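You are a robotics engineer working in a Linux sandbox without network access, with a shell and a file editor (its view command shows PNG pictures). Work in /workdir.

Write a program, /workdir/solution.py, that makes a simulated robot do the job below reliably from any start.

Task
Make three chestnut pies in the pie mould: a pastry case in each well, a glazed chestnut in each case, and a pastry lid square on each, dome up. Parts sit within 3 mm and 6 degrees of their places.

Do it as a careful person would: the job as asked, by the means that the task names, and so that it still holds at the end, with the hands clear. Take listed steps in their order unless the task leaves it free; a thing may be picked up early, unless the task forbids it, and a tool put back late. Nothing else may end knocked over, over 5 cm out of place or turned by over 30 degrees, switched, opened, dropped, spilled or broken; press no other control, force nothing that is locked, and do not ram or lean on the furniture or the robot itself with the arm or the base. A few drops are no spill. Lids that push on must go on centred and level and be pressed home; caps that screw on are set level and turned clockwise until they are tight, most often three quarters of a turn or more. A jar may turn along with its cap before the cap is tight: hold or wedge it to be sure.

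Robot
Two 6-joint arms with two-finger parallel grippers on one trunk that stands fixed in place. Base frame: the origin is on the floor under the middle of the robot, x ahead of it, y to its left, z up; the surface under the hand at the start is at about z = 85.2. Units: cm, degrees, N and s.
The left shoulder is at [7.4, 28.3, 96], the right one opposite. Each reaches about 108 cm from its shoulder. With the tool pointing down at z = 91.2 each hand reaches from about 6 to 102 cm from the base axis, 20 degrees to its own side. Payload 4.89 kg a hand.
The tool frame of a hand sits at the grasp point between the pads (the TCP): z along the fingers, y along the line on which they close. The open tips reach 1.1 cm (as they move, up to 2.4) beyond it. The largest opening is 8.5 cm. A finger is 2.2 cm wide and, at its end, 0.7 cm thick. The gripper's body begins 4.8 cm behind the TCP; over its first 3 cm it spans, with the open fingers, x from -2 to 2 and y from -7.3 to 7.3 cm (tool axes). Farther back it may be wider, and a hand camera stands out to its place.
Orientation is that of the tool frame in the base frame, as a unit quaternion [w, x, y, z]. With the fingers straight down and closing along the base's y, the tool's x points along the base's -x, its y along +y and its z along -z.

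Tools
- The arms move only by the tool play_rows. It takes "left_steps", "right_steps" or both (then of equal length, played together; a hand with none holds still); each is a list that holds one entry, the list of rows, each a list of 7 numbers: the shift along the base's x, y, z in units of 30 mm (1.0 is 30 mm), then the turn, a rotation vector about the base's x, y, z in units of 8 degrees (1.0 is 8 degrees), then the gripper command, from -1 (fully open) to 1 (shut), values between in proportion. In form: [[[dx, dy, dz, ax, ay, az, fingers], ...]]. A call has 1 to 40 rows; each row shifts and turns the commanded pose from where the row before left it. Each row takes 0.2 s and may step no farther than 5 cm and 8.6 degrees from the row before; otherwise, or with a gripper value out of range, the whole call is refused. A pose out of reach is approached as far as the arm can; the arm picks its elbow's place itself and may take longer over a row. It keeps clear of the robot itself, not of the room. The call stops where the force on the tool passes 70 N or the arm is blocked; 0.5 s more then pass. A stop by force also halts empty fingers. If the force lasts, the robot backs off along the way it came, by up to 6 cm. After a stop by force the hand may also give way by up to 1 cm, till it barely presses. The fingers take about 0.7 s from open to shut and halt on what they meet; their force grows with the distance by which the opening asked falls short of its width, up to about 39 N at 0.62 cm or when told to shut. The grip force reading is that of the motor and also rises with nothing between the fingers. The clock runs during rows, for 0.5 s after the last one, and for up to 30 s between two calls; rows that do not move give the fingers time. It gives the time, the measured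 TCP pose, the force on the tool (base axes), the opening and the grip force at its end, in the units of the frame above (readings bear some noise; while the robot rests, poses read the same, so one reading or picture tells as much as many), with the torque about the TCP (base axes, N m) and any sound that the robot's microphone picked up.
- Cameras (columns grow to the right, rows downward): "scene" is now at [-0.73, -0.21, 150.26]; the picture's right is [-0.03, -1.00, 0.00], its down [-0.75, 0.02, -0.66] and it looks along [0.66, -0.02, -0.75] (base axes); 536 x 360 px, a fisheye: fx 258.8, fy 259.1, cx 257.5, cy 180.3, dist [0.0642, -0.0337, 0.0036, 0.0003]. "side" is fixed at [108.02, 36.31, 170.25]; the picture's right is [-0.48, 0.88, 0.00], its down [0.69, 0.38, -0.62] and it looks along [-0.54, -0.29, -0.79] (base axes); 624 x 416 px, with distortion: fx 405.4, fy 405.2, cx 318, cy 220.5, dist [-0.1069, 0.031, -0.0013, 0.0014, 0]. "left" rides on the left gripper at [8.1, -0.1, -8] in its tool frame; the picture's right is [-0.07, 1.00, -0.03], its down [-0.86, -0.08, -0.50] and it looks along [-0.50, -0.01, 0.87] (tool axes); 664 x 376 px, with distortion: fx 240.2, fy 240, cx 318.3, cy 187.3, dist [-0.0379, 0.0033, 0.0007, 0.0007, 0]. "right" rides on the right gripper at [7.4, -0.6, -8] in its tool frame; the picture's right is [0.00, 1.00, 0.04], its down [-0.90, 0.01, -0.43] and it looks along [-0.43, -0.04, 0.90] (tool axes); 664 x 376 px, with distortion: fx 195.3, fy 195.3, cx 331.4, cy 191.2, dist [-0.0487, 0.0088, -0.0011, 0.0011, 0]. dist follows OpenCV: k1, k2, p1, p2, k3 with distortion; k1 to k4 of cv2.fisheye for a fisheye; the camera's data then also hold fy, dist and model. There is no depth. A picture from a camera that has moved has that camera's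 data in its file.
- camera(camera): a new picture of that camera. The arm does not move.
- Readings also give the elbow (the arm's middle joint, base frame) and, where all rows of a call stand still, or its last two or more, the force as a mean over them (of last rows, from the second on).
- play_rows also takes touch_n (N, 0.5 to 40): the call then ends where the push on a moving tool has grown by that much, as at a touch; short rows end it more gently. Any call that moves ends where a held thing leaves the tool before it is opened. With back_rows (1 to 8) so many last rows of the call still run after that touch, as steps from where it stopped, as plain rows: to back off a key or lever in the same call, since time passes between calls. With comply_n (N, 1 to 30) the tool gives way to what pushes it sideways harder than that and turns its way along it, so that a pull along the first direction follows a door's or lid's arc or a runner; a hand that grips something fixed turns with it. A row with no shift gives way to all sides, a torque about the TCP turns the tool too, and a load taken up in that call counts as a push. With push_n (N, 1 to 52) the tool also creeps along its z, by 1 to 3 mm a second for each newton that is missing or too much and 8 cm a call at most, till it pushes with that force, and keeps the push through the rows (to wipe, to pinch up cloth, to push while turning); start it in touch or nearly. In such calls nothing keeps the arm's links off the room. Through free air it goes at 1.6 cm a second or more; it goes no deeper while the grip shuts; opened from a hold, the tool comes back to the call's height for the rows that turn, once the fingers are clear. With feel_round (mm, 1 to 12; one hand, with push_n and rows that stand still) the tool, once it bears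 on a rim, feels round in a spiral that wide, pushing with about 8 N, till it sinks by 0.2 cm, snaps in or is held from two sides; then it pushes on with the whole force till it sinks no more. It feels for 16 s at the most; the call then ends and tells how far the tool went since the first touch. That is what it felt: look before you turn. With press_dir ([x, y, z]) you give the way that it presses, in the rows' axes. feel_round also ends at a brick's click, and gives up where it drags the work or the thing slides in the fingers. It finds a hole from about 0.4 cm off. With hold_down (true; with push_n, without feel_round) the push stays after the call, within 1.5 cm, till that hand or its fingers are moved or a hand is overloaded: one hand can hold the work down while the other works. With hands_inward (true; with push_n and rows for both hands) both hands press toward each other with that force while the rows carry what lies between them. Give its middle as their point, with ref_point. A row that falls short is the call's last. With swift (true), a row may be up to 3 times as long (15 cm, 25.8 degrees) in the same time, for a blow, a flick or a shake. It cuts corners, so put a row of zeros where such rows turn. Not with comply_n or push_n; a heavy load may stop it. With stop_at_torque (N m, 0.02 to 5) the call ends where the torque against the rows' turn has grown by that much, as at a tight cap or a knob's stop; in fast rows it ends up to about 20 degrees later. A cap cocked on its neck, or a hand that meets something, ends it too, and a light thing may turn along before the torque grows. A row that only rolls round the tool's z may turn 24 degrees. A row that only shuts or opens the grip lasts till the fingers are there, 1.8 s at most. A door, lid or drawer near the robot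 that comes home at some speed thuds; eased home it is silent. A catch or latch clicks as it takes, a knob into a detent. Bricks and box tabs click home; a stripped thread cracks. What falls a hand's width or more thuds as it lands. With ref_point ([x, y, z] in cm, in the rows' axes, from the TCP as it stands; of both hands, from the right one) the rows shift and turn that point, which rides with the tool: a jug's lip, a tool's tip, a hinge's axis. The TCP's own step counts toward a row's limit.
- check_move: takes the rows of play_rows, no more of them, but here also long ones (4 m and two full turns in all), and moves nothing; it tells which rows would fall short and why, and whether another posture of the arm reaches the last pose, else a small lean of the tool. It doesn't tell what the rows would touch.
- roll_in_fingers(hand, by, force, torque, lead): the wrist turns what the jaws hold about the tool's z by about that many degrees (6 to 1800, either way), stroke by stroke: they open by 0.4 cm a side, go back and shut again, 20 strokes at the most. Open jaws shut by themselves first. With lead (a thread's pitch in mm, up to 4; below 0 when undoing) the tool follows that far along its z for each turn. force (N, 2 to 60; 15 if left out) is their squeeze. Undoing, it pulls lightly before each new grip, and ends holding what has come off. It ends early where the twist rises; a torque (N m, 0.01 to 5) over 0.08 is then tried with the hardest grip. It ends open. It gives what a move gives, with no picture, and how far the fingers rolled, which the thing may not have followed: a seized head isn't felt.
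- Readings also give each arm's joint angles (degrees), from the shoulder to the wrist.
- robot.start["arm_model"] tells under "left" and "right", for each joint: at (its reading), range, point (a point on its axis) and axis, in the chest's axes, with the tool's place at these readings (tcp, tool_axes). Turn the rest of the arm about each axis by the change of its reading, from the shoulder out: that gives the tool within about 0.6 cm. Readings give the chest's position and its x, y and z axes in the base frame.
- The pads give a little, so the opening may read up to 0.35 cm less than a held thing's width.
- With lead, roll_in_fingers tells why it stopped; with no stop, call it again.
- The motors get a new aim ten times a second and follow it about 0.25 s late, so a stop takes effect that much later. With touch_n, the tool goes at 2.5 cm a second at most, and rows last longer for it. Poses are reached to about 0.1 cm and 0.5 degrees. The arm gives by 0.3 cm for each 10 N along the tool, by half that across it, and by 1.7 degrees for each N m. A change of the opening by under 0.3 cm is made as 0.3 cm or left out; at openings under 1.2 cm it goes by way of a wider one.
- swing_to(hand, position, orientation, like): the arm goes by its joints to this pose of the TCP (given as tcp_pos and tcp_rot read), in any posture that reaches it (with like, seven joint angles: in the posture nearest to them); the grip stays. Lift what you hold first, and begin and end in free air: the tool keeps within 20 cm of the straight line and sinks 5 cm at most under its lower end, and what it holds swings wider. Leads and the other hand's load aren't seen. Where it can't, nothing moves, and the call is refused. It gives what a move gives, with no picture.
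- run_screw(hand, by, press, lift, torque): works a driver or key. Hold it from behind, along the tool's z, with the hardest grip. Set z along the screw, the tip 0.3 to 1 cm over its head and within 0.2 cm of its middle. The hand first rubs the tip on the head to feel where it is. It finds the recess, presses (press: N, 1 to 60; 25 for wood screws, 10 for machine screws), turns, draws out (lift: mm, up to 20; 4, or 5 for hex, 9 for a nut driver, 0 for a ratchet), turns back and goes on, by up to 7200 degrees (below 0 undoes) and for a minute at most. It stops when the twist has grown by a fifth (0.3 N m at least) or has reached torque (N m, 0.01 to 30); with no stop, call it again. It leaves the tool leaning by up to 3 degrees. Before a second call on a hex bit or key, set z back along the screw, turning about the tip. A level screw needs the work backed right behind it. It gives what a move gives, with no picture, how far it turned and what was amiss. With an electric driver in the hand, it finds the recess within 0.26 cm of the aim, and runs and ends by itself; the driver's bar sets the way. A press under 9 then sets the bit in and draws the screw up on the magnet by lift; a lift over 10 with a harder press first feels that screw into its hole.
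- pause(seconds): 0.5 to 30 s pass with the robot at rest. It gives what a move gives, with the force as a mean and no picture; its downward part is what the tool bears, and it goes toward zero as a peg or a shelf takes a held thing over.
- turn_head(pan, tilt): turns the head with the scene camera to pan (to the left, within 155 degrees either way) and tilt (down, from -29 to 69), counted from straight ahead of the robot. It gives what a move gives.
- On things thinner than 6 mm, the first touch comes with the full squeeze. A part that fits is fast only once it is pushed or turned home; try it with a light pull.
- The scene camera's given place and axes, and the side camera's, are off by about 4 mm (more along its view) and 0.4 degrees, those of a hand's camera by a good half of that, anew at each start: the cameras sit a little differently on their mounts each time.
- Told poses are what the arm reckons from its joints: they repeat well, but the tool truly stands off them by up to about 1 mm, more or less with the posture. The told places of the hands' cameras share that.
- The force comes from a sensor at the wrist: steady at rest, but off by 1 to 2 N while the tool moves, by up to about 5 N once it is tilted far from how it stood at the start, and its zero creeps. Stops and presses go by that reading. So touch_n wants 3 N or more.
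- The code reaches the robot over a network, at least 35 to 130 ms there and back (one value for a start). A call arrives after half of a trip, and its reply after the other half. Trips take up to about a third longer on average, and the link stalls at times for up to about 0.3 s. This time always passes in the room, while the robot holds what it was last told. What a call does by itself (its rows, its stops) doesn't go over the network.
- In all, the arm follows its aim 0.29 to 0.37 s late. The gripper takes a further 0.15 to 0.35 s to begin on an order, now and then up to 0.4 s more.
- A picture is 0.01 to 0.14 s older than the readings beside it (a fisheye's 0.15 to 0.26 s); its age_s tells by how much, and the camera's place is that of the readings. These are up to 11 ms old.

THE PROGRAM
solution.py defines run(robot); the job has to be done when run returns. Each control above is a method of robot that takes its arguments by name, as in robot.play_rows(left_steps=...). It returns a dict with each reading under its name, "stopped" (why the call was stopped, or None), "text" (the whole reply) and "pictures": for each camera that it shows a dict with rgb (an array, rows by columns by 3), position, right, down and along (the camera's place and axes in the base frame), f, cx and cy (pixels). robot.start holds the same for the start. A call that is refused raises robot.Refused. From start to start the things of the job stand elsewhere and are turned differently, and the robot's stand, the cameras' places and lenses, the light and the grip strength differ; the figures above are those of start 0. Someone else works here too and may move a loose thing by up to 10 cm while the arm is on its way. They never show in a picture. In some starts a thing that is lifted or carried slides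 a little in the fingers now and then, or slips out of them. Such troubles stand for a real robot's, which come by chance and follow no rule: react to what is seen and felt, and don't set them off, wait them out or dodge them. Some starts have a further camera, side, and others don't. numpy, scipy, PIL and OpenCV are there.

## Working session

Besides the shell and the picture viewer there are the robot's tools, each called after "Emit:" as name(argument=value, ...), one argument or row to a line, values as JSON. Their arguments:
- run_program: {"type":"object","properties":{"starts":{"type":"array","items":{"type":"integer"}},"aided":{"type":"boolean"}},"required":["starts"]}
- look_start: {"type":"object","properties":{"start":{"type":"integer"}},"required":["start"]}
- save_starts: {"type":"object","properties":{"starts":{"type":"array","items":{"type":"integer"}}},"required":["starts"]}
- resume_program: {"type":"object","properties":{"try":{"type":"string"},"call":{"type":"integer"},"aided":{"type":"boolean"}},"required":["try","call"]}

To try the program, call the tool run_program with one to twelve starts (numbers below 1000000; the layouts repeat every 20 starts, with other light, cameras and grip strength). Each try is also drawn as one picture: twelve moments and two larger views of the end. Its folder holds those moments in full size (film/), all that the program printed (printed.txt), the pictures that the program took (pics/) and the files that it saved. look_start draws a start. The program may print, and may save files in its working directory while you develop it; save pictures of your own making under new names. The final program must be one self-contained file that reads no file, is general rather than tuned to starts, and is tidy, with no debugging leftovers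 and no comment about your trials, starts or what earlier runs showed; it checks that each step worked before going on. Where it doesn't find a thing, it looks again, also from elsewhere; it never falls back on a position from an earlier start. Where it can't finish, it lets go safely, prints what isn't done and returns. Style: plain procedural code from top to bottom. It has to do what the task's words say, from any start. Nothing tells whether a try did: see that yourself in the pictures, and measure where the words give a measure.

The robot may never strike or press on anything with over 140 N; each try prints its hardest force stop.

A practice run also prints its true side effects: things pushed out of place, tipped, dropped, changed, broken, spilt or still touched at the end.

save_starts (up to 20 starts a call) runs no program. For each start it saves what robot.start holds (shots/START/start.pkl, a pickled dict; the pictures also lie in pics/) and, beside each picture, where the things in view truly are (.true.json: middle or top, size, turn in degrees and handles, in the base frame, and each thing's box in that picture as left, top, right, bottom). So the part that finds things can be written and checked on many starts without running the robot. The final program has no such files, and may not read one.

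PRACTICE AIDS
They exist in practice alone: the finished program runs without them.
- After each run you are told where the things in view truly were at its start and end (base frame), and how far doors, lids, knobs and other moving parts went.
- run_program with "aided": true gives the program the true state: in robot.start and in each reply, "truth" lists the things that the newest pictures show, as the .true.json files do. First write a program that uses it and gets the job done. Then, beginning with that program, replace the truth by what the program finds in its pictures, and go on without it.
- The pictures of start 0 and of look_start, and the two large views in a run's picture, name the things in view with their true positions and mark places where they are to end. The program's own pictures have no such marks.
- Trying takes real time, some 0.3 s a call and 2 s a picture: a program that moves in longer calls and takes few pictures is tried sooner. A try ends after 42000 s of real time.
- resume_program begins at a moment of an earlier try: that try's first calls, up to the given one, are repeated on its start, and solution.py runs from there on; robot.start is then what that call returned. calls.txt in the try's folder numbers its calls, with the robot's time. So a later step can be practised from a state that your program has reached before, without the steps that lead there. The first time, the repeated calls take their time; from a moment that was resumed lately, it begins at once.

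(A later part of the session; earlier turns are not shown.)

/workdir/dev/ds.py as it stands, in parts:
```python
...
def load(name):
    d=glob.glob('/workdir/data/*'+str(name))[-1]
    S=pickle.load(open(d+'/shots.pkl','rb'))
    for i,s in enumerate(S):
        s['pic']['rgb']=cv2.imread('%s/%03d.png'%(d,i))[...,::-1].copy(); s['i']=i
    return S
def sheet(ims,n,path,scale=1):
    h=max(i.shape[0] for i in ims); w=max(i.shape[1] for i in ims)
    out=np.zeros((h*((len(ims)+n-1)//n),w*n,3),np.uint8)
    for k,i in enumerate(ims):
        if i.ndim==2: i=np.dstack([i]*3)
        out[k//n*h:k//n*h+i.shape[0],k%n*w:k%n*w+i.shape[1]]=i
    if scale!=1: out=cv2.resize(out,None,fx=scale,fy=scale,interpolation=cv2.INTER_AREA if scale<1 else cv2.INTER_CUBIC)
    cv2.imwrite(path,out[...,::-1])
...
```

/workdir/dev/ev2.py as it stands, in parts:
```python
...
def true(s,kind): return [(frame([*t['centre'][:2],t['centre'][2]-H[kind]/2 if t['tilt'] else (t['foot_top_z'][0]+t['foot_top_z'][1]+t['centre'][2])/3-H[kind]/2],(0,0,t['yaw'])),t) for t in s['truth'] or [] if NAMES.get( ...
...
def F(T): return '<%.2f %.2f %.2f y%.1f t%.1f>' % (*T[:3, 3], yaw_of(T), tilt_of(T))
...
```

```bash
cd /workdir && cat dev/main.py | sed -n 420,900p; echo ------; cat dev/dbg.py; echo -----; cat dev/ev2.py; cat dev/ds.py
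```

```text
    move(job, goal)


def park(job):
    if not job.parked:
        move(job, raised(job.aim, max(0, counter(job) + 20 - job.aim[2, 3])))
        job.gap = OPEN
        move(job, frame((40, 58 * SIDE[job.hand], counter(job) + 31)) @ DOWN)
        job.parked = True


def use(job, hand):
    """Work with this hand from now on, the other one being out of the way."""
    if hand != job.hand:
        park(job)
        job.hand = hand
        job.aim = tool(job)
    job.parked = False


# ---------------------------------------------------------------- looking

def snap(job):
    shot = develop(job.robot.camera(camera=job.hand)['pictures'][job.hand])
    shot.eye = shot.eye @ job.mounts[job.hand]
    hide_gripper(shot, tool(job), job.readings[job.hand + '_finger_gap'])
    return shot


def look(job, target, height, yaws=None, roll=0):
    """Take a picture from above the target, with the first of the yaws that needs the least lean."""
    outward = posture(job.hand, levelled(target) @ DOWN)[2]
    yaws = yaws or [np.degrees(np.arctan2(outward[1], outward[0])) + roll]
    views = [frame(target[:3, 3], lean * np.array([outward[1], -outward[0], 0])) @ spin(yaw)
             @ frame((8 - .27 * height, 0, height - 8)) @ DOWN for lean in range(0, 44, 4) for yaw in yaws]
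    travel(job, next((view for view in views if effort(job.hand, view) < OUT_OF_REACH), views[-len(yaws)]))
    return snap(job)


def overviews(job):
    """Pictures of the whole workplace: from the head, then from one hand position after another."""
    park(job)
    yield develop(job.robot.camera(camera='scene')['pictures']['scene'])
    for x, y in ((40, 45), (70, 45), (70, 10), (40, 10), (40, -25), (70, -25)):
        use(job, 'left' if y > 0 else 'right')
        yield look(job, frame((x, y, counter(job))), 42)


def seat(job, well, kind=None, follow=.5):
    """Where a part belongs; one that goes in or on a case follows that share of the case's offset."""
    place = np.array([WELL_PITCH * (well - 1), 0, PARTS[kind].seat if kind else 0])
    if kind in ('chestnut', 'lid'):
        place[:2] += follow * (job.wells[well]['case'][:2, 3] - place[:2])
    return job.mould @ frame(place)


def mould_shape(job, without=None):
    """The mould as it looks with what has been put into it."""
    shape = list(SHAPES['mould'])
    for well, content in enumerate(job.wells):
        if well == without:
            continue
        if 'lid' in content:
            shape += moved(content['lid'], SHAPES['lid'])
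        elif 'case' in content:
            shape += moved(content['case'], SHAPES['seated case'])
        else:
            shape += moved(inv(job.mould) @ seat(job, well), SHAPES['well'])
    return shape


def track_mould(job, shot, without=None):
    """Bring the mould's pose up to date; False if the shot doesn't show it where it was."""
    found = fit([shot], mould_shape(job, without), job.mould, (.3, .3, 0, 0, 0, .5), NARROW)
    if found.inner > .65:
        job.mould = found.pose
    return found.inner > .65


def find_mould(job):
    for shot in overviews(job):
        found = spot_mould(shot, mould_shape(job), job.mould, 50, (2, 2, 1, 0, 0, 10))
        if found:
            job.mould = found.pose
            return
    raise RuntimeError('the mould is nowhere to be seen')


def follow_mould(job):
    """Find the mould again near where it was."""
    for height, roll in ((28, 0), (38, 0), (38, -60), (38, 60)):
        shot = look(job, job.mould, height, roll=roll)
        found = spot_mould(shot, mould_shape(job), job.mould, 14, (2, 2, job.hand not in job.counters, 0, 0, 10))
        if found:
            same_way = abs(wrap(yaw_of(found.pose) - yaw_of(job.mould))) < 90
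            job.mould = found.pose @ spin(0 if same_way else 180)
            return shot
    raise RuntimeError('the mould is not where it was')


def calibrate(job):
    """Learn how the hand's camera sits from views of the mould, and the counter's height by a touch on it."""
    shots = [follow_mould(job)]
    shots += [look(job, job.mould, height, roll=roll) for height, roll in ((22, -80), (17, 0), (22, 80))]
    found = fit(shots, mould_shape(job), job.mould, (2, 2, 1, 0, 0, 10, .3, .3, .3, .25, .25, .25))
    if found.inner < .75:
        raise RuntimeError('the views of the mould do not agree')
    job.mould, gap = found.pose, 6.8
    _, astride = min(((effort(job.hand, pose) + abs(lean), pose) for well in range(3) for yaw in QUARTERS
                      for lean in LEANS for pose in [seat(job, well) @ spin(yaw) @ hand_on(MOULD_TOP, gap, lean)]),
                     key=lambda option: option[0])
    job.gap = gap
    travel(job, raised(astride, .9))
    if move(job, raised(astride, -1.1), pace=.1, feel=True):
        raise RuntimeError('the fingers did not meet the mould')
    error = fingertips(tool(job), gap)[:, 2].min() - MOULD_TOP - job.mould[2, 3]
    job.mould = raised(job.mould, error)
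    job.counters[job.hand] = job.mould[2, 3]
    job.mounts[job.hand] = job.mounts[job.hand] @ found.mount @ inv(shots[2].eye) @ raised(shots[2].eye, error)


# ---------------------------------------------------------------- planning

def hand_on(height, gap, lean):
    """The tool in a thing's frame, with the fingertips at this height, leaning about their closing line."""
    return frame((0, 0, height), (0, lean, 0)) @ frame((0, 0, tip(gap))) @ DOWN


def crowding(job, hand, gap, others):
    """How deep the open fingers would reach into other things, a margin included."""
    backs = placed(hand, [(x, side * (gap / 2 + y), tip(gap) - z)
                          for side in (-1, 1) for x in (-1.1, 0, 1.1) for y, z in ((.7, 0), (1.4, .7))])
    depth = 0
    for body in others + [points for points, _ in moved(job.mould, mould_shape(job))]:
        outline = cv2.convexHull(body[:, :2].astype(np.float32))
        depth += max([0] + [cv2.pointPolygonTest(outline, (x, y), True) + .3
                            for x, y, z in backs.tolist() if z < body[:, 2].max()])
    return depth


def best_put(job, hand, kind, hold, wells):
    """Cost, well and quarter turn for setting a part down; from beside the mould the camera sees most."""
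    return min((effort(hand, raised(seat(job, well), max(2, PARTS[kind].seat)) @ spin(yaw) @ hold)
                + (0 if yaw % 180 else 4), well, yaw) for well in wells for yaw in QUARTERS)


def plan(job, hand, kind, pose, wells, others=()):
    """The easiest way for this hand to take the part to one of the wells."""
    part, options = PARTS[kind], []
    for lean in LEANS:
        hold = hand_on(max(part.grip, .12 + 1.1 * np.sin(np.radians(abs(lean)))), part.shut, lean)
        put, well, _ = best_put(job, hand, kind, hold, wells)
        for yaw in QUARTERS:
            take = pose @ spin(yaw) @ hold
            cost = put + effort(hand, take) + .8 * abs(lean) + 10 * abs(take[2, 1])
            cost += 10 * crowding(job, take, part.wide, list(others))
            if kind == 'chestnut' and yaw % 180 == 0:
                cost += 12
            options.append(Record(cost=cost, hand=hand, pose=pose, yaw=yaw, hold=hold, well=well))
    return min(options, key=lambda option: option.cost)


def open_wells(job, kind):
    return [well for well, content in enumerate(job.wells) if len(content) == list(PARTS).index(kind)]


# ---------------------------------------------------------------- handling

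def loose_slack(kind):
    return (2, 2, .5, 0, 0, 40) if kind == 'chestnut' else (2, 2, .8, 10, 10, 40)


def settled(pose):
    return levelled(pose) if tilt_of(pose) < 3 else pose


def holding(job, kind):
    if kind == 'chestnut':
        return job.readings[job.hand + '_finger_gap'] > job.gap + .06
    return job.readings[job.hand + '_finger_force'] > 1


def close_on(job, kind, hand):
    """Go down round the part and take hold of it."""
    part = PARTS[kind]
    grip(job, part.wide)
    move(job, hand @ frame((0, 0, -1.7)), pace=1.5)
    if not move(job, hand, pace=.25, feel=True) and norm((tool(job) - hand)[:3, 3]) > .35:
        raise RuntimeError(f'the fingers met something on the way to a {kind}')
    grip(job, part.shut)
    if kind == 'chestnut' and not holding(job, kind):
        grip(job, part.shut - .3)


def set_down(job, kind, hand):
    """Lower the held part until it is there or touches, and let go of it."""
    travel(job, raised(hand, 2))
    move(job, hand, pace=.25, feel=True)
    grip(job, PARTS[kind].wide)
    job.taken_at = None


def draw_inward(job, chestnut, dish):
    """Shift a chestnut away from the dish's wall, with the fingers closing along the wall."""
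    outward = (chestnut - dish)[:3, 3] * (1, 1, 0) / apart(chestnut, dish)
    along = frame(chestnut[:3, 3] - .5 * outward) @ spin(np.degrees(np.arctan2(outward[1], outward[0])))
    part = PARTS['chestnut']
    _, yaw, lean = min((effort(job.hand, along @ spin(yaw) @ hand_on(part.grip, part.shut, lean)) + abs(lean), yaw, lean)
                       for yaw in (0, 180) for lean in LEANS)
    close_on(job, 'chestnut', along @ spin(yaw) @ hand_on(part.grip + .1, part.shut, lean))
    move(job, frame(-(apart(chestnut, dish) - 2.2) * outward + (0, 0, .1)) @ job.aim, pace=.5)
    grip(job, part.wide)


def pick(job, kind, way, shot):
    """Look again from just above the part and take it; False if it has to be looked for anew."""
    part = PARTS[kind]
    hand = way.pose @ spin(way.yaw) @ way.hold
    travel(job, raised(hand, max(2.4, counter(job) + 6.6 - hand[2, 3])))
    close = snap(job)
    found = fit([shot, close], SHAPES[kind], way.pose, loose_slack(kind))
    if not sure(found) or not sure(fit([close], SHAPES[kind], found.pose, np.zeros(6), [.25])):
        return False
    hand = settled(found.pose) @ spin(way.yaw) @ way.hold
    dish = spot_dish(shot, found.pose, counter(job)) if kind == 'chestnut' else None
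    if dish is not None and norm((fingertips(hand, part.wide) - dish[:3, 3])[:, :2], axis=1).max() > 5.8:
        draw_inward(job, found.pose, dish)
        return False
    close_on(job, kind, hand)
    job.taken_at = job.stopped_at = hand
    return True


def in_hand(job, kind, way, shot):
    """The tool in the held part's frame, as the shot shows it; None if it shows no such part."""
    squeeze = 1 if kind == 'chestnut' else job.readings[job.hand + '_finger_gap'] / PARTS[kind].width
    shape = moved(np.diag([1, squeeze, 1, 1]) @ spin(-way.yaw), SHAPES[kind])
    slack = (.4, .1, .25, 0, 0, 4) if kind == 'chestnut' else (.4, .1, .25, 2, 6, 2)
    guess = tool(job) @ inv(way.hold)
    found = max((fit([shot], shape, guess @ frame((x, 0, z)), slack, NARROW)
                 for x in (0, -.5, .5) for z in (0, -.4)), key=quality)
    hide(shot, placed(found.pose, 1.05 * shape[0][0]))
    return inv(found.pose) @ tool(job) if found.outer > .35 and found.inner > .5 else None


def place(job, kind, way):
    """Carry the held part over its well, see how it hangs and set it in; False if it didn't get there."""
    part = PARTS[kind]
    height = counter(job) + part.carry + way.hold[2, 3]
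    move(job, raised(job.aim, max(1.5, height - job.aim[2, 3])), pace=1.5)
    for _ in range(3):
        cost, _, yaw = best_put(job, job.hand, kind, way.hold, [way.well])
        if cost >= OUT_OF_REACH or not holding(job, kind):
            break
        move(job, raised(seat(job, way.well, kind), part.carry - part.seat) @ spin(yaw) @ way.hold, pace=3)
        shot = snap(job)
        hold = in_hand(job, kind, way, shot)
        if hold is None or not holding(job, kind):
            break
        if not track_mould(job, shot):
            follow_mould(job)
            continue
        if kind == 'chestnut':
            hand = seat(job, way.well, kind, follow=1) @ spin(yaw) @ frame(((hold - way.hold)[0, 3], 0, 0)) @ way.hold
        else:
            hand = seat(job, way.well, kind) @ spin(yaw) @ hold
        gap = job.readings[job.hand + '_finger_gap']
        hand = raised(hand, max(0, counter(job) + part.floor - fingertips(hand, gap)[:, 2].min()))
        move(job, raised(hand, 2.1 if kind == 'case' else .9), pace=1)
        move(job, hand, pace=.25 if kind == 'case' else .1, feel=True)
        if kind == 'chestnut':
            grip(job, min(3.1, gap + .25))
            grip(job, 2.7)
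        else:
            grip(job, part.wide - .2)
        job.taken_at = None
        move(job, raised(job.aim, 2.5), pace=1)
        return True
    if holding(job, kind):
        job.stopped_at = job.taken_at
        set_down(job, kind, job.taken_at)
    job.taken_at = None
    return False


def inspect(job, kind, well):
    """Measure from above how the part lies in its well; None unless it lies flat at its seat's height."""
    yaws = sorted((wrap(yaw_of(job.mould) + yaw) for yaw in QUARTERS),
                  key=lambda yaw: abs(yaw - yaw_of(job.aim @ DOWN)))
    for _ in range(2):
        shot = look(job, raised(seat(job, well), 3), 15, yaws)
        if track_mould(job, shot, without=well):
            break
        follow_mould(job)
    flat = (1, 1, 0, 0, 0, 40)
    if kind == 'chestnut':
        case = fit([shot], SHAPES['seated case'], job.mould @ job.wells[well]['case'], flat, NARROW)
        if sure(case):
            job.wells[well]['case'] = inv(job.mould) @ case.pose
    shape, target = SHAPES['seated case' if kind == 'case' else kind], seat(job, well, kind)
    for found in spot_parts(shot, kind, target, 2.5, flat, shape):
        if kind == 'chestnut':
            return found.pose if found.outer > .3 and apart(found.pose, target) < 1.2 else None
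        free = fit([shot], shape, found.pose, (1, 1, .5, 8, 8, 20))
        if sure(free) and abs(free.pose[2, 3] - target[2, 3]) < .45 and tilt_of(free.pose) < 4.5:
            return found.pose
    return None


def nudge(job, well, chestnut, further):
    """Push the chestnut toward the middle with the back of one finger, the other being outside the case.

    further holds, for each side, how much of a push from there has been seen to go for nothing.
    """
    case, target = job.mould @ job.wells[well]['case'], seat(job, well, 'chestnut')
    side = max(QUARTERS, key=lambda yaw: (inv(target @ spin(yaw)) @ chestnut)[0, 3])
    axes = frame(case[:3, 3]) @ spin(yaw_of(job.mould) + side)
    offset = (inv(target @ spin(side)) @ chestnut)[0, 3]
    further[side] = min(further[side] + offset, .6) if side in further else .15
    depth = CASE_HEIGHT - .95
    body = placed(inv(axes) @ chestnut, SHAPES['chestnut'][0][0])
    end = max(.3, body[body[:, 2] > depth - .05, 0].max() - offset - further[side])
    gap = max(1.4, 2.3 - end)
    _, yaw, lean = min((effort(job.hand, axes @ frame((2.8, 0, 0)) @ spin(yaw) @ hand_on(depth, gap, lean)) + abs(lean),
                        yaw, lean) for yaw in (90, 270) for lean in LEANS)
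    begin, finish = (axes @ frame((back + .7 + gap / 2, 0, 0)) @ spin(yaw) @ hand_on(depth, gap, lean)
                     for back in (1.4, end))
    job.gap = gap
    travel(job, raised(begin, 1.3))
    move(job, begin, pace=.12, feel=True)
    move(job, finish, pace=.12, feel=True)
    move(job, raised(begin, 1.5), pace=.5)


def check(job, kind, well, shift_limit):
    """See that the part sits at its place, centring a chestnut, and enter it as done if so."""
    pose, further = inspect(job, kind, well), {}
    for _ in range(8 if kind == 'chestnut' else 0):
        if pose is None or apart(pose, seat(job, well, kind)) < SHIFT_LIMIT:
            break
        nudge(job, well, pose, further)
        pose = inspect(job, kind, well)
    if pose is None:
        return False
    square = abs(wrap(yaw_of(pose) - yaw_of(job.mould), 90)) < TURN_LIMIT
    if kind == 'chestnut' or square and apart(pose, seat(job, well, kind)) < shift_limit:
        job.wells[well][kind] = inv(job.mould) @ pose
    return kind in job.wells[well]


# ---------------------------------------------------------------- the job

def sightings(job, kind):
    """Lists of places at which a loose part may lie: one for each overview, and the mould itself."""
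    for count, shot in enumerate(overviews(job)):
        found = spot_parts(shot, kind, raised(job.mould, .5), 55, (2, 2, 0, 0, 0, 40))
        likeness = [f.inner if kind == 'case' else f.outer - .2 for f in found]
        yield [Record(pose=f.pose, likeness=like) for f, like in zip(found, likeness) if like > .2 and f.outer > .33
               and (abs((inv(job.mould) @ f.pose)[:2, 3]) > (13, 5)).any()]
        if count == 0:
            yield [Record(pose=raised(seat(job, well), .5), likeness=1) for well in range(3)]


def bring(job, kind, spots, shift_limit):
    """Take a close look at the likeliest of the spots and bring a part from there to a well."""
    wells = open_wells(job, kind)
    best = max(spot.likeness for spot in spots)
    _, index, hand = min((plan(job, hand, kind, spot.pose, wells).cost + 5 * (hand != job.hand)
                          + 5 * (hand not in job.counters), index, hand)
                         for index, spot in enumerate(spots) if spot.likeness > best - .15 for hand in SIDE)
    use(job, hand)
    if hand not in job.counters:
        calibrate(job)
    job.mould[2, 3] = counter(job)
    spot = spots.pop(index)
    travel(job, raised(job.aim, max(0, counter(job) + 8.5 - job.aim[2, 3])))
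    job.gap = OPEN
    shot = look(job, spot.pose, 21)
    near = [(name, settled(found.pose)) for name in PARTS
            for found in spot_parts(shot, name, spot.pose, 14, loose_slack(name)) if sure(found)]
    ways = []
    for name, pose in near:
        under = [well for well in range(3) if apart(pose, seat(job, well)) < 2]
        if name == kind and all(well in wells for well in under):
            others = [placed(other, SHAPES[what][0][0]) for what, other in near if apart(other, pose) > 2]
            ways.append(plan(job, hand, kind, pose, under or wells, others))
    way = min(ways, key=lambda way: way.cost + .3 * apart(way.pose, spot.pose), default=None)
    if way is None:
        return
    spots[:] = [other for other in spots if all(apart(other.pose, seen.pose) > 2.5 for seen in ways)]
    spots += [Record(pose=frame([*seen.pose[:2, 3], counter(job) + .5]) @ spin(yaw_of(seen.pose)), likeness=1)
              for seen in sorted(ways, key=lambda seen: seen is way)]
    in_well = apart(way.pose, seat(job, way.well)) < 1.2
    if not (in_well and check(job, kind, way.well, shift_limit)):
        if way.cost >= OUT_OF_REACH or not pick(job, kind, way, shot):
            return
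        arrived = place(job, kind, way)
        spots[-1].pose[:2, 3] = (seat(job, way.well) if arrived else job.stopped_at)[:2, 3]
        spots[-1].likeness = 2
        if not (arrived and check(job, kind, way.well, shift_limit)):
            return
    spots.pop()


def fill(job, kind):
    """Give each well that is ready for it a part of this kind."""
    spots, search, failures = [], sightings(job, kind), 0
    while open_wells(job, kind) and failures < 25:
        wanted = len(open_wells(job, kind))
        try:
            while spots == []:
                spots = next(search, None)
            if spots is None:
                return
            bring(job, kind, spots, SHIFT_LIMIT if failures < 4 else .27)
        except (RuntimeError, job.robot.Refused) as trouble:
            print('trying again:', trouble)
            if job.taken_at is not None:
                set_down(job, kind, job.taken_at)
        failures += 1
        if len(open_wells(job, kind)) < wanted:
            search, failures = sightings(job, kind), 0


def run(robot):
    job = Record(robot=robot, readings=dict(robot.start), hand=None, parked=True, gap=OPEN, aim=None,
                 taken_at=None, stopped_at=None, mounts={hand: np.eye(4) for hand in SIDE}, counters={},
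                 mould=frame((60, 10, COUNTER_GUESS)), wells=[{}, {}, {}])
    try:
        use(job, 'right')
        use(job, 'left')
        find_mould(job)
        for kind in PARTS:
            fill(job, kind)
    except (RuntimeError, robot.Refused) as trouble:
        print('giving up:', trouble)
    park(job)
    for well, content in enumerate(job.wells):
        for kind in PARTS:
            if kind not in content:
                print(f'not done: no {kind} at its place in well {well + 1}')
            elif apart(job.mould @ content[kind], seat(job, well, kind)) > .3:
                print(f'not done: the {kind} in well {well + 1} is off its place')
------


# ---- development wrappers
import os, pickle, functools, traceback
np.set_printoptions(precision=2, suppress=True, linewidth=170)
_D = Record(n=0, shots=[], job=None, log=open('log.txt', 'w'), ev=[])
def _fmt(v):
    if isinstance(v, np.ndarray) and v.shape == (4, 4):
        T = v if v[2, 2] > 0 else v @ DOWN
        return '<%.2f %.2f %.2f y%.1f t%.1f>' % (*v[:3, 3], yaw_of(T), tilt_of(T))
    if isinstance(v, Record):
        if hasattr(v, 'outer'): return '%s o%.2f i%.2f s%.2f' % (_fmt(v.pose), v.outer, v.inner, v.seen)
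        if hasattr(v, 'cost'): return 'way(%s c%.0f %s q%d lean%.0f w%d)' % (v.hand, v.cost, _fmt(v.pose), v.yaw, tilt_of(v.hold @ DOWN), v.well)
        if hasattr(v, 'likeness'): return '(%.0f %.0f %.2f)' % (*v.pose[:2, 3], v.likeness)
        return ''
    if isinstance(v, list): return '[' + ', '.join(_fmt(x) for x in v if not isinstance(x, tuple)) + ']'
    if isinstance(v, tuple): return ''
    return str(v)
def _log(*a): print('%.0f' % _D.job.readings['clock'], *a, file=_D.log, flush=True)
def _wrap(name):
    f = globals()[name]
    def g(*a, **k):
        if name in ('bring', 'pick', 'place', 'nudge', 'draw_inward', 'set_down', 'calibrate', 'follow_mould'): _log(name.upper(), *[_fmt(x) for x in a])
        if name in ('nudge', 'draw_inward', 'set_down', 'follow_mould', 'bring'): _D.ev.append({'bring': a[1][:2] if name == 'bring' else ''}.get(name, name[:4].upper()))
        r = f(*a, **k); j = _D.job
        if name in ('spot_parts', 'spot_mould', 'spot_dish', 'pick', 'place', 'check'):
            if not (name == 'spot_parts' and not r): _log('  ', name, a[1] if name == 'spot_parts' else '', '->', _fmt(r))
            if name in ('pick', 'place', 'check') and not r: _D.ev.append('!' + name)
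        if name == 'in_hand': _log('   in_hand', _fmt(a[2].hold @ inv(r)) if r is not None else None, _fmt(_D.best), j.readings[j.hand + '_finger_gap'], j.readings[j.hand + '_finger_force'])
        if name == 'track_mould': _log('   track', r, _fmt(_D.last))
        if name == 'calibrate': _log('   calibrated', _fmt(j.mould), j.mounts[j.hand][:3, 3], _fmt(_D.last))
        if name == 'inspect': _log('   inspect', a[1:], _fmt(inv(seat(j, a[2])) @ r) if r is not None else None, _fmt(_D.last))
        if name == 'grip': _log('   grip %.2f' % a[1], j.readings[j.hand + '_finger_gap'], j.readings[j.hand + '_finger_force'], j.readings[j.hand + '_ft_force'], _fmt(tool(j)))
        if name == 'play' and r: _log('   STOP', r[:70], j.readings[j.hand + '_ft_force'], _fmt(tool(j))); _D.ev.append('slip' if 'left the tool' in r else 'touch')
        if name == 'fit':
            _D.last = r
            if _D.best is None or quality(r) > quality(_D.best): _D.best = r
        return r
    globals()[name] = g
for _n in 'bring pick place nudge draw_inward set_down calibrate follow_mould spot_parts spot_mould spot_dish check in_hand track_mould inspect grip play fit'.split(): _wrap(_n)
_use, _run = use, run
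def use(job, hand): _D.job = job; _use(job, hand)
def run(robot):
    d = '/workdir/data/' + os.path.basename(os.getcwd()); os.makedirs(d, exist_ok=True)
    def camera(camera):
        r = robot.camera(camera=camera); p = r['pictures'][camera]; j = _D.job; _D.best = None
        cv2.imwrite('%s/%03d.png' % (d, len(_D.shots)), p['rgb'][..., ::-1])
        tag = [f.name for f in traceback.extract_stack() if f.name not in ('g', 'camera', 'snap', 'look', '<listcomp>')][-1]
        _log('  pic', len(_D.shots), tag)
        _D.shots.append(dict(tag=tag, hand=camera, pic={k: v for k, v in p.items() if k != 'rgb'}, truth=r.get('truth'), tool=tool(j), gap=j.readings[j.hand + '_finger_gap'], mount=j.mounts.get(camera), mould=j.mould.copy(), wells=[dict(w) for w in j.wells]))
        pickle.dump(_D.shots, open(d + '/shots.pkl', 'wb'))
        return r
    _run(Record(start=robot.start, Refused=robot.Refused, play_rows=robot.play_rows, pause=robot.pause, camera=camera))
    print(' '.join(_D.ev))
    j = _D.job
    print(' | '.join(' '.join('%.2f,%.2f' % tuple((j.mould @ T - seat(j, i))[:2, 3]) for T in w.values()) for i, w in enumerate(j.wells)))
-----
from ds import *; import main; from main import *
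np.set_printoptions(precision=2,suppress=True,linewidth=170)
NAMES={'pastry case':'case','pastry lid':'lid','glazed chestnut':'chestnut','pie mould':'mould','shallow chestnut dish':'dish'}
H={'case':2.9,'lid':1.8,'chestnut':2.1,'mould':2.2,'dish':1.7}
def true(s,kind): return [(frame([*t['centre'][:2],t['centre'][2]-H[kind]/2 if t['tilt'] else (t['foot_top_z'][0]+t['foot_top_z'][1]+t['centre'][2])/3-H[kind]/2],(0,0,t['yaw'])),t) for t in s['truth'] or [] if NAMES.get(t['name'])==kind]
def near(s,kind,p): return min(true(s,kind),key=lambda a:norm(a[0][:3,3]-p),default=(None,None))
def F(T): return '<%.2f %.2f %.2f y%.1f t%.1f>' % (*T[:3, 3], yaw_of(T), tilt_of(T))
def shot_of(s):
    sh=develop(s['pic'])
    if s['hand'] in SIDE:
        if s.get('mount') is not None: sh.eye=sh.eye@s['mount']
        hide_gripper(sh,s['tool'],s['gap'])
    return sh
def job_of(s): return Record(mould=s['mould'],wells=s['wells'],counters={},hand=s['hand'])
def overlay(sh,shape,T,size=300,pad=.8,window=.16):
    E=[edges(sh,b,t,window) for b,t in moved(T,shape)]; uv=np.vstack([project(sh,e.points) for e in E]); w=np.concatenate([e.weight for e in E])
    c=(uv.min(0)+uv.max(0))/2; z=size/(2*pad*(uv.max(0)-uv.min(0)).max()); A=np.c_[z*np.eye(2),size/2-z*c]
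    im=cv2.warpAffine((255*(sh.lens['rgb']/255.)**.75).astype(np.uint8),A,(size,size),flags=cv2.INTER_CUBIC)
    for p,k in zip(uv*z+A[:,2],w): cv2.circle(im,tuple(int(16*x) for x in np.clip(p,-999,999)),14,(0,255,0) if k>.3 else (255,0,0),-1,cv2.LINE_AA,4)
    return im
def label(im,t): cv2.putText(im,str(t),(3,14),0,.45,(255,255,0),1,cv2.LINE_AA); return im
import pickle, glob, cv2, numpy as np, os
def load(name):
    d=glob.glob('/workdir/data/*'+str(name))[-1]
    S=pickle.load(open(d+'/shots.pkl','rb'))
    for i,s in enumerate(S):
        s['pic']['rgb']=cv2.imread('%s/%03d.png'%(d,i))[...,::-1].copy(); s['i']=i
    return S
def sheet(ims,n,path,scale=1):
    h=max(i.shape[0] for i in ims); w=max(i.shape[1] for i in ims)
    out=np.zeros((h*((len(ims)+n-1)//n),w*n,3),np.uint8)
    for k,i in enumerate(ims):
        if i.ndim==2: i=np.dstack([i]*3)
        out[k//n*h:k//n*h+i.shape[0],k%n*w:k%n*w+i.shape[1]]=i
    if scale!=1: out=cv2.resize(out,None,fx=scale,fy=scale,interpolation=cv2.INTER_AREA if scale<1 else cv2.INTER_CUBIC)
    cv2.imwrite(path,out[...,::-1])
import json
def starts():
    for d in sorted(glob.glob('/workdir/shots/*'),key=lambda d:int(d.split('/')[-1])):
        st=pickle.load(open(d+'/start.pkl','rb'))
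        for c,p in st['pictures'].items():
            yield dict(start=int(d.split('/')[-1]),hand=c,pic=p,tag='start',truth=json.load(open('%s/pics/000_%s.true.json'%(d,c)))['things'],r=st)
```

```bash
cd /workdir && ls runs/019_start219 && wc -l runs/019_start219/log.txt && cut -c1-210 runs/019_start219/log.txt | sed -n 1,130p
```

```text
calls.txt
film
film.png
log.txt
pics
printed.txt
solution.py
495 runs/019_start219/log.txt
10   pic 0 overviews
10    spot_mould  -> <83.61 -9.88 84.53 y-103.3 t0.0> o0.68 i0.91 s1.00
10   pic 1 overviews
10    spot_parts case -> [<67.16 3.36 85.03 y7.4 t0.0> o0.64 i0.64 s1.00, <66.45 -36.95 85.03 y21.0 t0.0> o0.73 i0.50 s1.00, <74.52 -37.37 85.03 y20.6 t0.0> o0.83 i0.38 s1.00, <83.28 -36.53 85.03 y52.0 t0.0> o0
10 BRING  case [(67 3 0.64), (66 -37 0.50), (75 -37 0.38)] 0.16
10 CALIBRATE 
10 FOLLOW_MOULD 
16   pic 2 follow_mould
16    spot_mould  -> <84.15 -8.89 85.12 y76.2 t0.0> o0.51 i0.90 s1.00
20   pic 3 calibrate
24   pic 4 calibrate
28   pic 5 calibrate
28 BRING  case [(67 3 0.64), (66 -37 0.50), (75 -37 0.38)] 0.16
28 CALIBRATE 
28 FOLLOW_MOULD 
33   pic 6 follow_mould
33    spot_mould  -> <81.40 -14.87 85.14 y-103.7 t0.0> o0.47 i0.87 s1.00
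37   pic 7 calibrate
41   pic 8 calibrate
45   pic 9 calibrate
56    STOP stopped in row 22 (right hand): the force on the tool changed by as mu [0.3, -0.2, 1.2] <79.12 -22.80 88.80 y-13.4 t0.1>
56    calibrated <81.05 -14.86 84.87 y-103.6 t0.0> [-0.05 -0.42  0.13] <81.05 -14.86 85.11 y-103.6 t0.0> o0.69 i0.94 s0.97
61   pic 10 bring
61    spot_parts case -> [<67.57 4.32 84.88 y11.2 t1.0> o0.98 i0.96 s1.00, <70.99 12.24 83.45 y2.7 t0.4> o0.89 i0.27 s0.93, <79.08 11.38 84.59 y21.3 t3.7> o0.32 i0.15 s1.00]
61    spot_parts chestnut -> [<68.06 -8.40 85.14 y-172.6 t0.0> o0.97 i0.97 s1.00]
61    spot_parts lid -> [<71.02 12.24 85.53 y2.7 t0.4> o0.98 i0.92 s0.93, <67.92 4.38 86.16 y10.8 t7.9> o0.52 i0.14 s1.00]
61 PICK  case way(right c0 <67.57 4.32 84.88 y11.2 t0.0> q0 lean0 w2) 
64   pic 11 pick
65    grip 6.60 6.63 0.1 [0.2, 0.2, 0.1] <67.59 4.29 91.48 y11.3 t0.2>
71    grip 5.00 5.12 2.6 [0.5, 0.4, 2.8] <67.60 4.33 88.99 y10.7 t0.2>
71    pick  -> True
71 PLACE  case way(right c0 <67.57 4.32 84.88 y11.2 t0.0> q0 lean0 w2)
77   pic 12 place
77    in_hand <-0.20 0.02 -0.27 y0.1 t1.2> <78.93 -22.73 89.57 y-13.2 t1.1> o0.94 i0.72 s0.67 5.12 2.6
77    track True <81.12 -14.83 84.87 y-103.6 t0.0> o0.82 i0.98 s0.80
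83    grip 6.40 6.4 0.1 [0.4, 0.1, 0.3] <79.30 -22.85 89.61 y-13.7 t1.3>
85    place  -> True
87   pic 13 inspect
87    track True <81.11 -14.86 84.87 y-103.6 t0.0> o0.68 i0.97 s1.00
87    spot_parts case -> [<79.33 -22.86 85.27 y-14.0 t0.0> o0.89 i0.76 s1.00]
87    inspect ('case', 2) <-0.01 0.16 0.40 y89.6 t0.0> <79.30 -22.86 85.39 y-13.9 t0.2> o0.96 i0.74 s1.00
87    check  -> False
87 BRING  case [(66 -37 0.50), (75 -37 0.38), (79 -23 2.00)] 0.16
89   pic 14 bring
89    spot_parts case -> [<79.17 -22.86 85.55 y76.3 t1.4> o0.93 i0.75 s1.00, <74.57 -36.12 85.61 y21.2 t1.3> o0.92 i0.71 s1.00, <85.15 -35.13 85.09 y49.4 t2.7> o0.42 i0.23 s1.00]
89    spot_parts chestnut -> [<74.15 -11.08 85.52 y-114.3 t0.0> o0.92 i0.92 s1.00]
89    spot_parts lid -> [<79.30 -22.85 87.48 y-13.7 t3.0> o0.92 i0.28 s1.00, <74.40 -36.51 84.99 y64.1 t1.2> o0.18 i0.26 s1.00, <74.50 -10.84 85.35 y36.9 t6.9> o0.05 i0.32 s1.00, <85.18 -35.64 85.57 y50.0 t7.7>
91   pic 15 inspect
91    track True <81.09 -14.83 84.87 y-103.9 t0.0> o0.72 i0.95 s1.00
91    spot_parts case -> [<79.34 -22.86 85.27 y76.0 t0.0> o0.86 i0.77 s1.00]
91    inspect ('case', 2) <0.01 0.23 0.40 y179.9 t0.0> <79.30 -22.87 85.42 y76.0 t0.5> o0.96 i0.74 s1.00
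91    check  -> False
91 PICK  case way(right c0 <79.17 -22.86 85.55 y76.3 t0.0> q270 lean0 w2) 
93   pic 16 pick
95    grip 6.60 6.6 0.2 [0.4, -0.1, 0.3] <79.19 -22.87 91.98 y-13.4 t0.3>
100    grip 5.00 5.08 2.9 [-0.2, -0.2, 3.0] <79.28 -22.89 89.53 y-14.1 t0.3>
100    pick  -> True
100 PLACE  case way(right c0 <79.17 -22.86 85.55 y76.3 t0.0> q270 lean0 w2)
103   pic 17 place
103    in_hand <-0.12 0.04 -0.06 y-0.0 t1.1> <78.99 -22.71 89.83 y-14.2 t1.3> o0.94 i0.72 s0.64 5.08 2.6
103    track True <81.12 -14.85 84.87 y-103.6 t0.0> o0.81 i0.98 s0.80
110    grip 6.40 6.47 0.0 [0.2, -0.1, 0.5] <79.21 -22.81 89.38 y-13.6 t1.4>
111    place  -> True
113   pic 18 inspect
113    track True <81.09 -14.83 84.87 y-103.9 t0.0> o0.71 i0.95 s1.00
113    spot_parts case -> [<79.28 -22.83 85.27 y76.1 t0.0> o0.89 i0.77 s1.00]
113    inspect ('case', 2) <-0.01 0.17 0.40 y-179.9 t0.0> <79.24 -22.86 85.40 y76.0 t0.9> o0.97 i0.74 s1.00
113    check  -> False
113 BRING  case [(66 -37 0.50), (75 -36 1.00), (79 -23 2.00)] 0.16
116   pic 19 bring
116    spot_parts case -> [<79.10 -22.89 85.56 y-13.6 t1.9> o0.95 i0.80 s1.00, <74.57 -36.12 85.61 y21.0 t1.8> o0.90 i0.72 s1.00, <85.13 -35.14 85.11 y49.1 t2.4> o0.40 i0.25 s1.00]
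116    spot_parts chestnut -> [<74.15 -11.04 85.42 y-116.8 t0.0> o0.95 i0.95 s1.00]
116    spot_parts lid -> [<79.31 -22.90 87.30 y-12.8 t4.8> o0.78 i0.19 s1.00, <85.02 -35.58 85.43 y49.4 t7.7> o0.27 i0.22 s1.00, <75.33 -11.35 85.18 y61.2 t11.0> o0.09 i0.37 s1.00, <74.47 -36.53 84.90 y54.9 t6.
118   pic 20 inspect
118    track True <81.09 -14.85 84.87 y-103.9 t0.0> o0.71 i0.95 s1.00
118    spot_parts case -> [<79.29 -22.83 85.27 y-13.6 t0.0> o0.92 i0.80 s1.00]
118    inspect ('case', 2) <-0.01 0.17 0.40 y90.3 t0.0> <79.26 -22.86 85.36 y-13.7 t0.7> o0.97 i0.77 s1.00
118    check  -> False
118 PICK  case way(right c0 <79.10 -22.89 85.56 y-13.6 t0.0> q0 lean0 w2) 
120   pic 21 pick
121    grip 6.60 6.63 0.1 [0.5, -0.1, 0.7] <79.15 -22.90 92.04 y-13.8 t0.2>
127    STOP stopped in row 2 (right hand): the held thing left the tool; the comma [0.4, 0.0, 1.5] <79.24 -22.81 89.43 y-13.8 t0.2>
128    grip 5.00 5.08 2.2 [0.2, -0.2, 1.1] <79.24 -22.81 89.43 y-13.8 t0.2>
128    pick  -> True
128 PLACE  case way(right c0 <79.10 -22.89 85.56 y-13.6 t0.0> q0 lean0 w2)
131   pic 22 place
131    in_hand <-0.13 0.05 0.04 y-0.0 t1.1> <79.03 -22.75 89.90 y-13.8 t1.2> o0.92 i0.71 s0.64 5.08 2.9
131    track True <81.13 -14.83 84.87 y-103.6 t0.0> o0.80 i0.98 s0.80
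138    grip 6.40 6.47 0.1 [0.2, 0.4, 0.6] <79.21 -22.84 89.31 y-13.8 t1.2>
139    place  -> True
141   pic 23 inspect
141    track True <81.12 -14.85 84.87 y-103.5 t0.0> o0.71 i0.97 s1.00
141    spot_parts case -> [<79.28 -22.86 85.27 y-14.0 t0.0> o0.90 i0.81 s1.00]
141    inspect ('case', 2) <0.02 0.09 0.40 y89.6 t0.0> <79.25 -22.89 85.37 y-14.0 t0.7> o0.98 i0.78 s1.00
141    check  -> True
141 BRING  case [(66 -37 0.50), (75 -36 1.00)] 0.16
144   pic 24 bring
144    spot_parts case -> [<66.61 -35.70 85.70 y22.7 t3.3> o0.97 i0.74 s1.00, <74.54 -36.22 85.65 y20.4 t1.0> o0.96 i0.73 s1.00, <79.21 -22.96 85.47 y-13.9 t0.5> o0.73 i0.87 s1.00, <86.25 -43.92 85.10 y-0.1 t13
144    spot_parts lid -> [<86.20 -36.64 85.71 y48.8 t0.8> o0.94 i0.79 s1.00, <74.67 -36.27 87.56 y20.6 t1.8> o0.97 i0.20 s1.00, <66.47 -35.77 87.62 y23.5 t6.1> o0.89 i0.22 s1.00, <80.46 -22.88 85.23 y64.6 t1.8>
144 PICK  case way(right c1 <74.54 -36.22 85.65 y20.4 t0.0> q0 lean0 w1) 
148   pic 25 pick
149    grip 6.60 6.63 0.0 [0.0, 0.0, 0.5] <74.58 -36.20 92.10 y20.5 t0.3>
156    grip 5.00 4.69 0.0 [0.7, -0.4, 0.2] <74.66 -36.25 89.61 y20.5 t0.1>
156    pick  -> True
156 PLACE  case way(right c1 <74.54 -36.22 85.65 y20.4 t0.0> q0 lean0 w1)
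156    STOP stopped in row 1 (right hand): the held thing left the tool; the comma [0.5, -0.3, -0.3] <74.62 -36.23 89.86 y20.5 t0.1>
158    STOP stopped in row 5 (right hand): the held thing left the tool; the comma [0.2, 0.1, 0.1] <74.60 -36.23 93.90 y20.5 t0.1>
159    place  -> False
159 BRING  case [(67 -36 1.00), (75 -36 2.00)] 0.16
162   pic 26 bring
162    spot_parts case -> [<66.60 -35.73 85.71 y22.7 t3.4> o0.97 i0.74 s1.00, <74.71 -36.07 85.36 y20.8 t4.8> o0.93 i0.69 s1.00, <79.21 -22.95 85.43 y-13.7 t0.4> o0.69 i0.91 s1.00, <86.26 -43.97 85.12 y-0.2 t13
162    spot_parts lid -> [<86.20 -36.65 85.68 y49.0 t0.8> o0.95 i0.83 s1.00, <74.77 -36.27 87.23 y21.0 t4.7> o0.93 i0.18 s1.00, <66.35 -35.88 87.22 y24.8 t6.3> o0.47 i0.25 s1.00, <79.76 -23.06 85.52 y24.1 t3.1>
162 PICK  case way(right c1 <74.71 -36.07 85.36 y20.8 t4.8> q0 lean0 w1) 
165   pic 27 pick
167    grip 6.60 6.6 0.0 [0.3, 0.1, 0.3] <74.65 -36.39 91.80 y20.9 t4.5>
174    grip 5.00 5.08 1.6 [0.4, 0.0, 1.8] <74.75 -36.14 89.49 y20.4 t0.2>
174    pick  -> True
174 PLACE  case way(right c1 <74.71 -36.07 85.36 y20.8 t4.8> q0 lean0 w1)
179   pic 28 place
179    in_hand <-0.24 0.02 0.16 y-0.1 t1.2> <80.93 -14.79 90.06 y-13.8 t1.3> o0.94 i0.74 s0.64 5.05 1.0
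179    place  -> False
179 BRING  case [(67 -36 1.00), (75 -36 2.00)] 0.16
182   pic 29 bring
182    spot_parts case -> [<66.59 -35.74 85.63 y22.8 t2.1> o0.99 i0.72 s1.00, <79.23 -22.96 85.47 y-13.6 t0.5> o0.69 i0.90 s1.00, <85.53 -36.82 85.08 y51.9 t1.5> o0.32 i0.33 s1.00, <86.27 -43.82 85.18 y3.2 t2.8
182    spot_parts lid -> [<86.25 -36.64 85.66 y49.1 t0.6> o0.95 i0.81 s1.00, <66.48 -35.78 87.63 y23.1 t5.9> o0.95 i0.25 s1.00, <79.90 -23.04 85.49 y-8.8 t7.8> o0.26 i0.20 s1.00]
182 PICK  case way(right c1 <66.59 -35.74 85.63 y22.8 t0.0> q0 lean0 w1) 
186   pic 30 pick
187    grip 6.60 6.63 0.1 [0.7, 0.2, 0.9] <66.58 -35.75 92.08 y22.7 t0.2>
193    grip 5.00 4.46 15.4 [-0.4, 0.6, 5.2] <66.49 -35.69 89.66 y22.8 t0.3>
193    pick  -> True
```

```bash
cd /workdir/dev && cat t9.py; python - <<'E'
from ev2 import *
S=load('019_start219')
print(len(S))
print(S[1]['truth'][0])
prev=None
for s in S:
    m=true(s,'mould')
    if m:
        t=F(m[0][0])
        if t!=prev: print(s['i'],s['tag'],t)
        prev=t
E
```

```text
from ev2 import *
S=load('019_start200'); ims=[]
for s in S[:62]:
    if s['tag']=='place':
        for k in PARTS:
            T,t=near(s,k,s['tool'][:3,3]-(0,0,3))
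            if T is not None and norm((T-s['tool'])[:3,3])<4.6: print(s['i'],k,(inv(s['tool']@DOWN)@T)[:3,3]+(0,0,PARTS[k].grip+tip(PARTS[k].shut)),t['tilt'])
    if s['tag']=='inspect' and s['i']>20 and len(ims)<20:
        sh=shot_of(s); p=placed(s['tool'],(4,0,9)); j=job_of(s); w=min(range(3),key=lambda w:norm(seat(j,w)[:3,3]-p))
        k='lid' if 'chestnut' in j.wells[w] else 'chestnut'
        T,t=near(s,k,p); f=spot_parts(sh,k,seat(j,w,k),2.5,(1,1,0,0,0,40))
        print(s['i'],k,'true',F(inv(seat(j,w))@T),t['tilt'],'est',f and F(inv(seat(j,w))@f[0].pose))
        ims.append(label(overlay(sh,SHAPES[k],f[0].pose if f else T,280,1.1),s['i']))
sheet(ims,5,'../v/a.png')
110
{'name': 'pie mould', 'centre': [83.9, -8.9, 86.1], 'size': [25.0, 8.6, 2.2], 'yaw': 76.0, 'tilt': 0, 'foot_top_z': [85.0, 87.2]}
0 overviews <83.90 -8.90 85.00 y76.0 t0.0>
4 calibrate <81.20 -14.90 85.00 y76.0 t0.0>
17 place <81.20 -14.90 85.00 y77.0 t0.0>
```

```bash
cd /workdir/dev && python - <<'E'
from ev2 import *
S=load('019_start219')
for t in S[1]['truth']: print(t['name'],t['centre'],t['size'],t['yaw'],t['tilt'],t['foot_top_z'])
sheet([S[i]['pic']['rgb'] for i in (10,12,24,25)],2,'../v/a.png')
E
```

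```text
pie mould [83.9, -8.9, 86.1] [25.0, 8.6, 2.2] 76.0 0 [85.0, 87.2]
pastry case [74.7, -36.3, 87.0] [5.6, 5.6, 2.9] -159.0 0 [85.6, 88.5]
glazed chestnut [74.2, -11.1, 86.5] [3.0, 2.9, 2.1] -116.0 0 [85.5, 87.6]
pastry lid [71.1, 12.3, 86.5] [5.6, 5.6, 1.8] -87.0 0 [85.6, 87.4]
pastry case [67.7, 4.3, 86.4] [5.6, 5.6, 2.9] -169.0 0 [85.0, 87.9]
glazed chestnut [68.1, -8.2, 86.5] [3.0, 2.9, 2.1] -170.0 0 [85.5, 87.6]
pastry lid [80.7, 12.1, 86.5] [5.6, 5.6, 1.8] 12.0 0 [85.6, 87.4]
pastry case [66.6, -35.8, 87.0] [5.6, 5.6, 2.9] 23.0 0 [85.6, 88.5]
glazed chestnut [67.1, -13.0, 86.5] [3.0, 2.9, 2.1] -176.0 0 [85.5, 87.6]
pastry lid [86.5, -36.6, 86.5] [5.6, 5.6, 1.8] 139.0 0 [85.6, 87.4]
```

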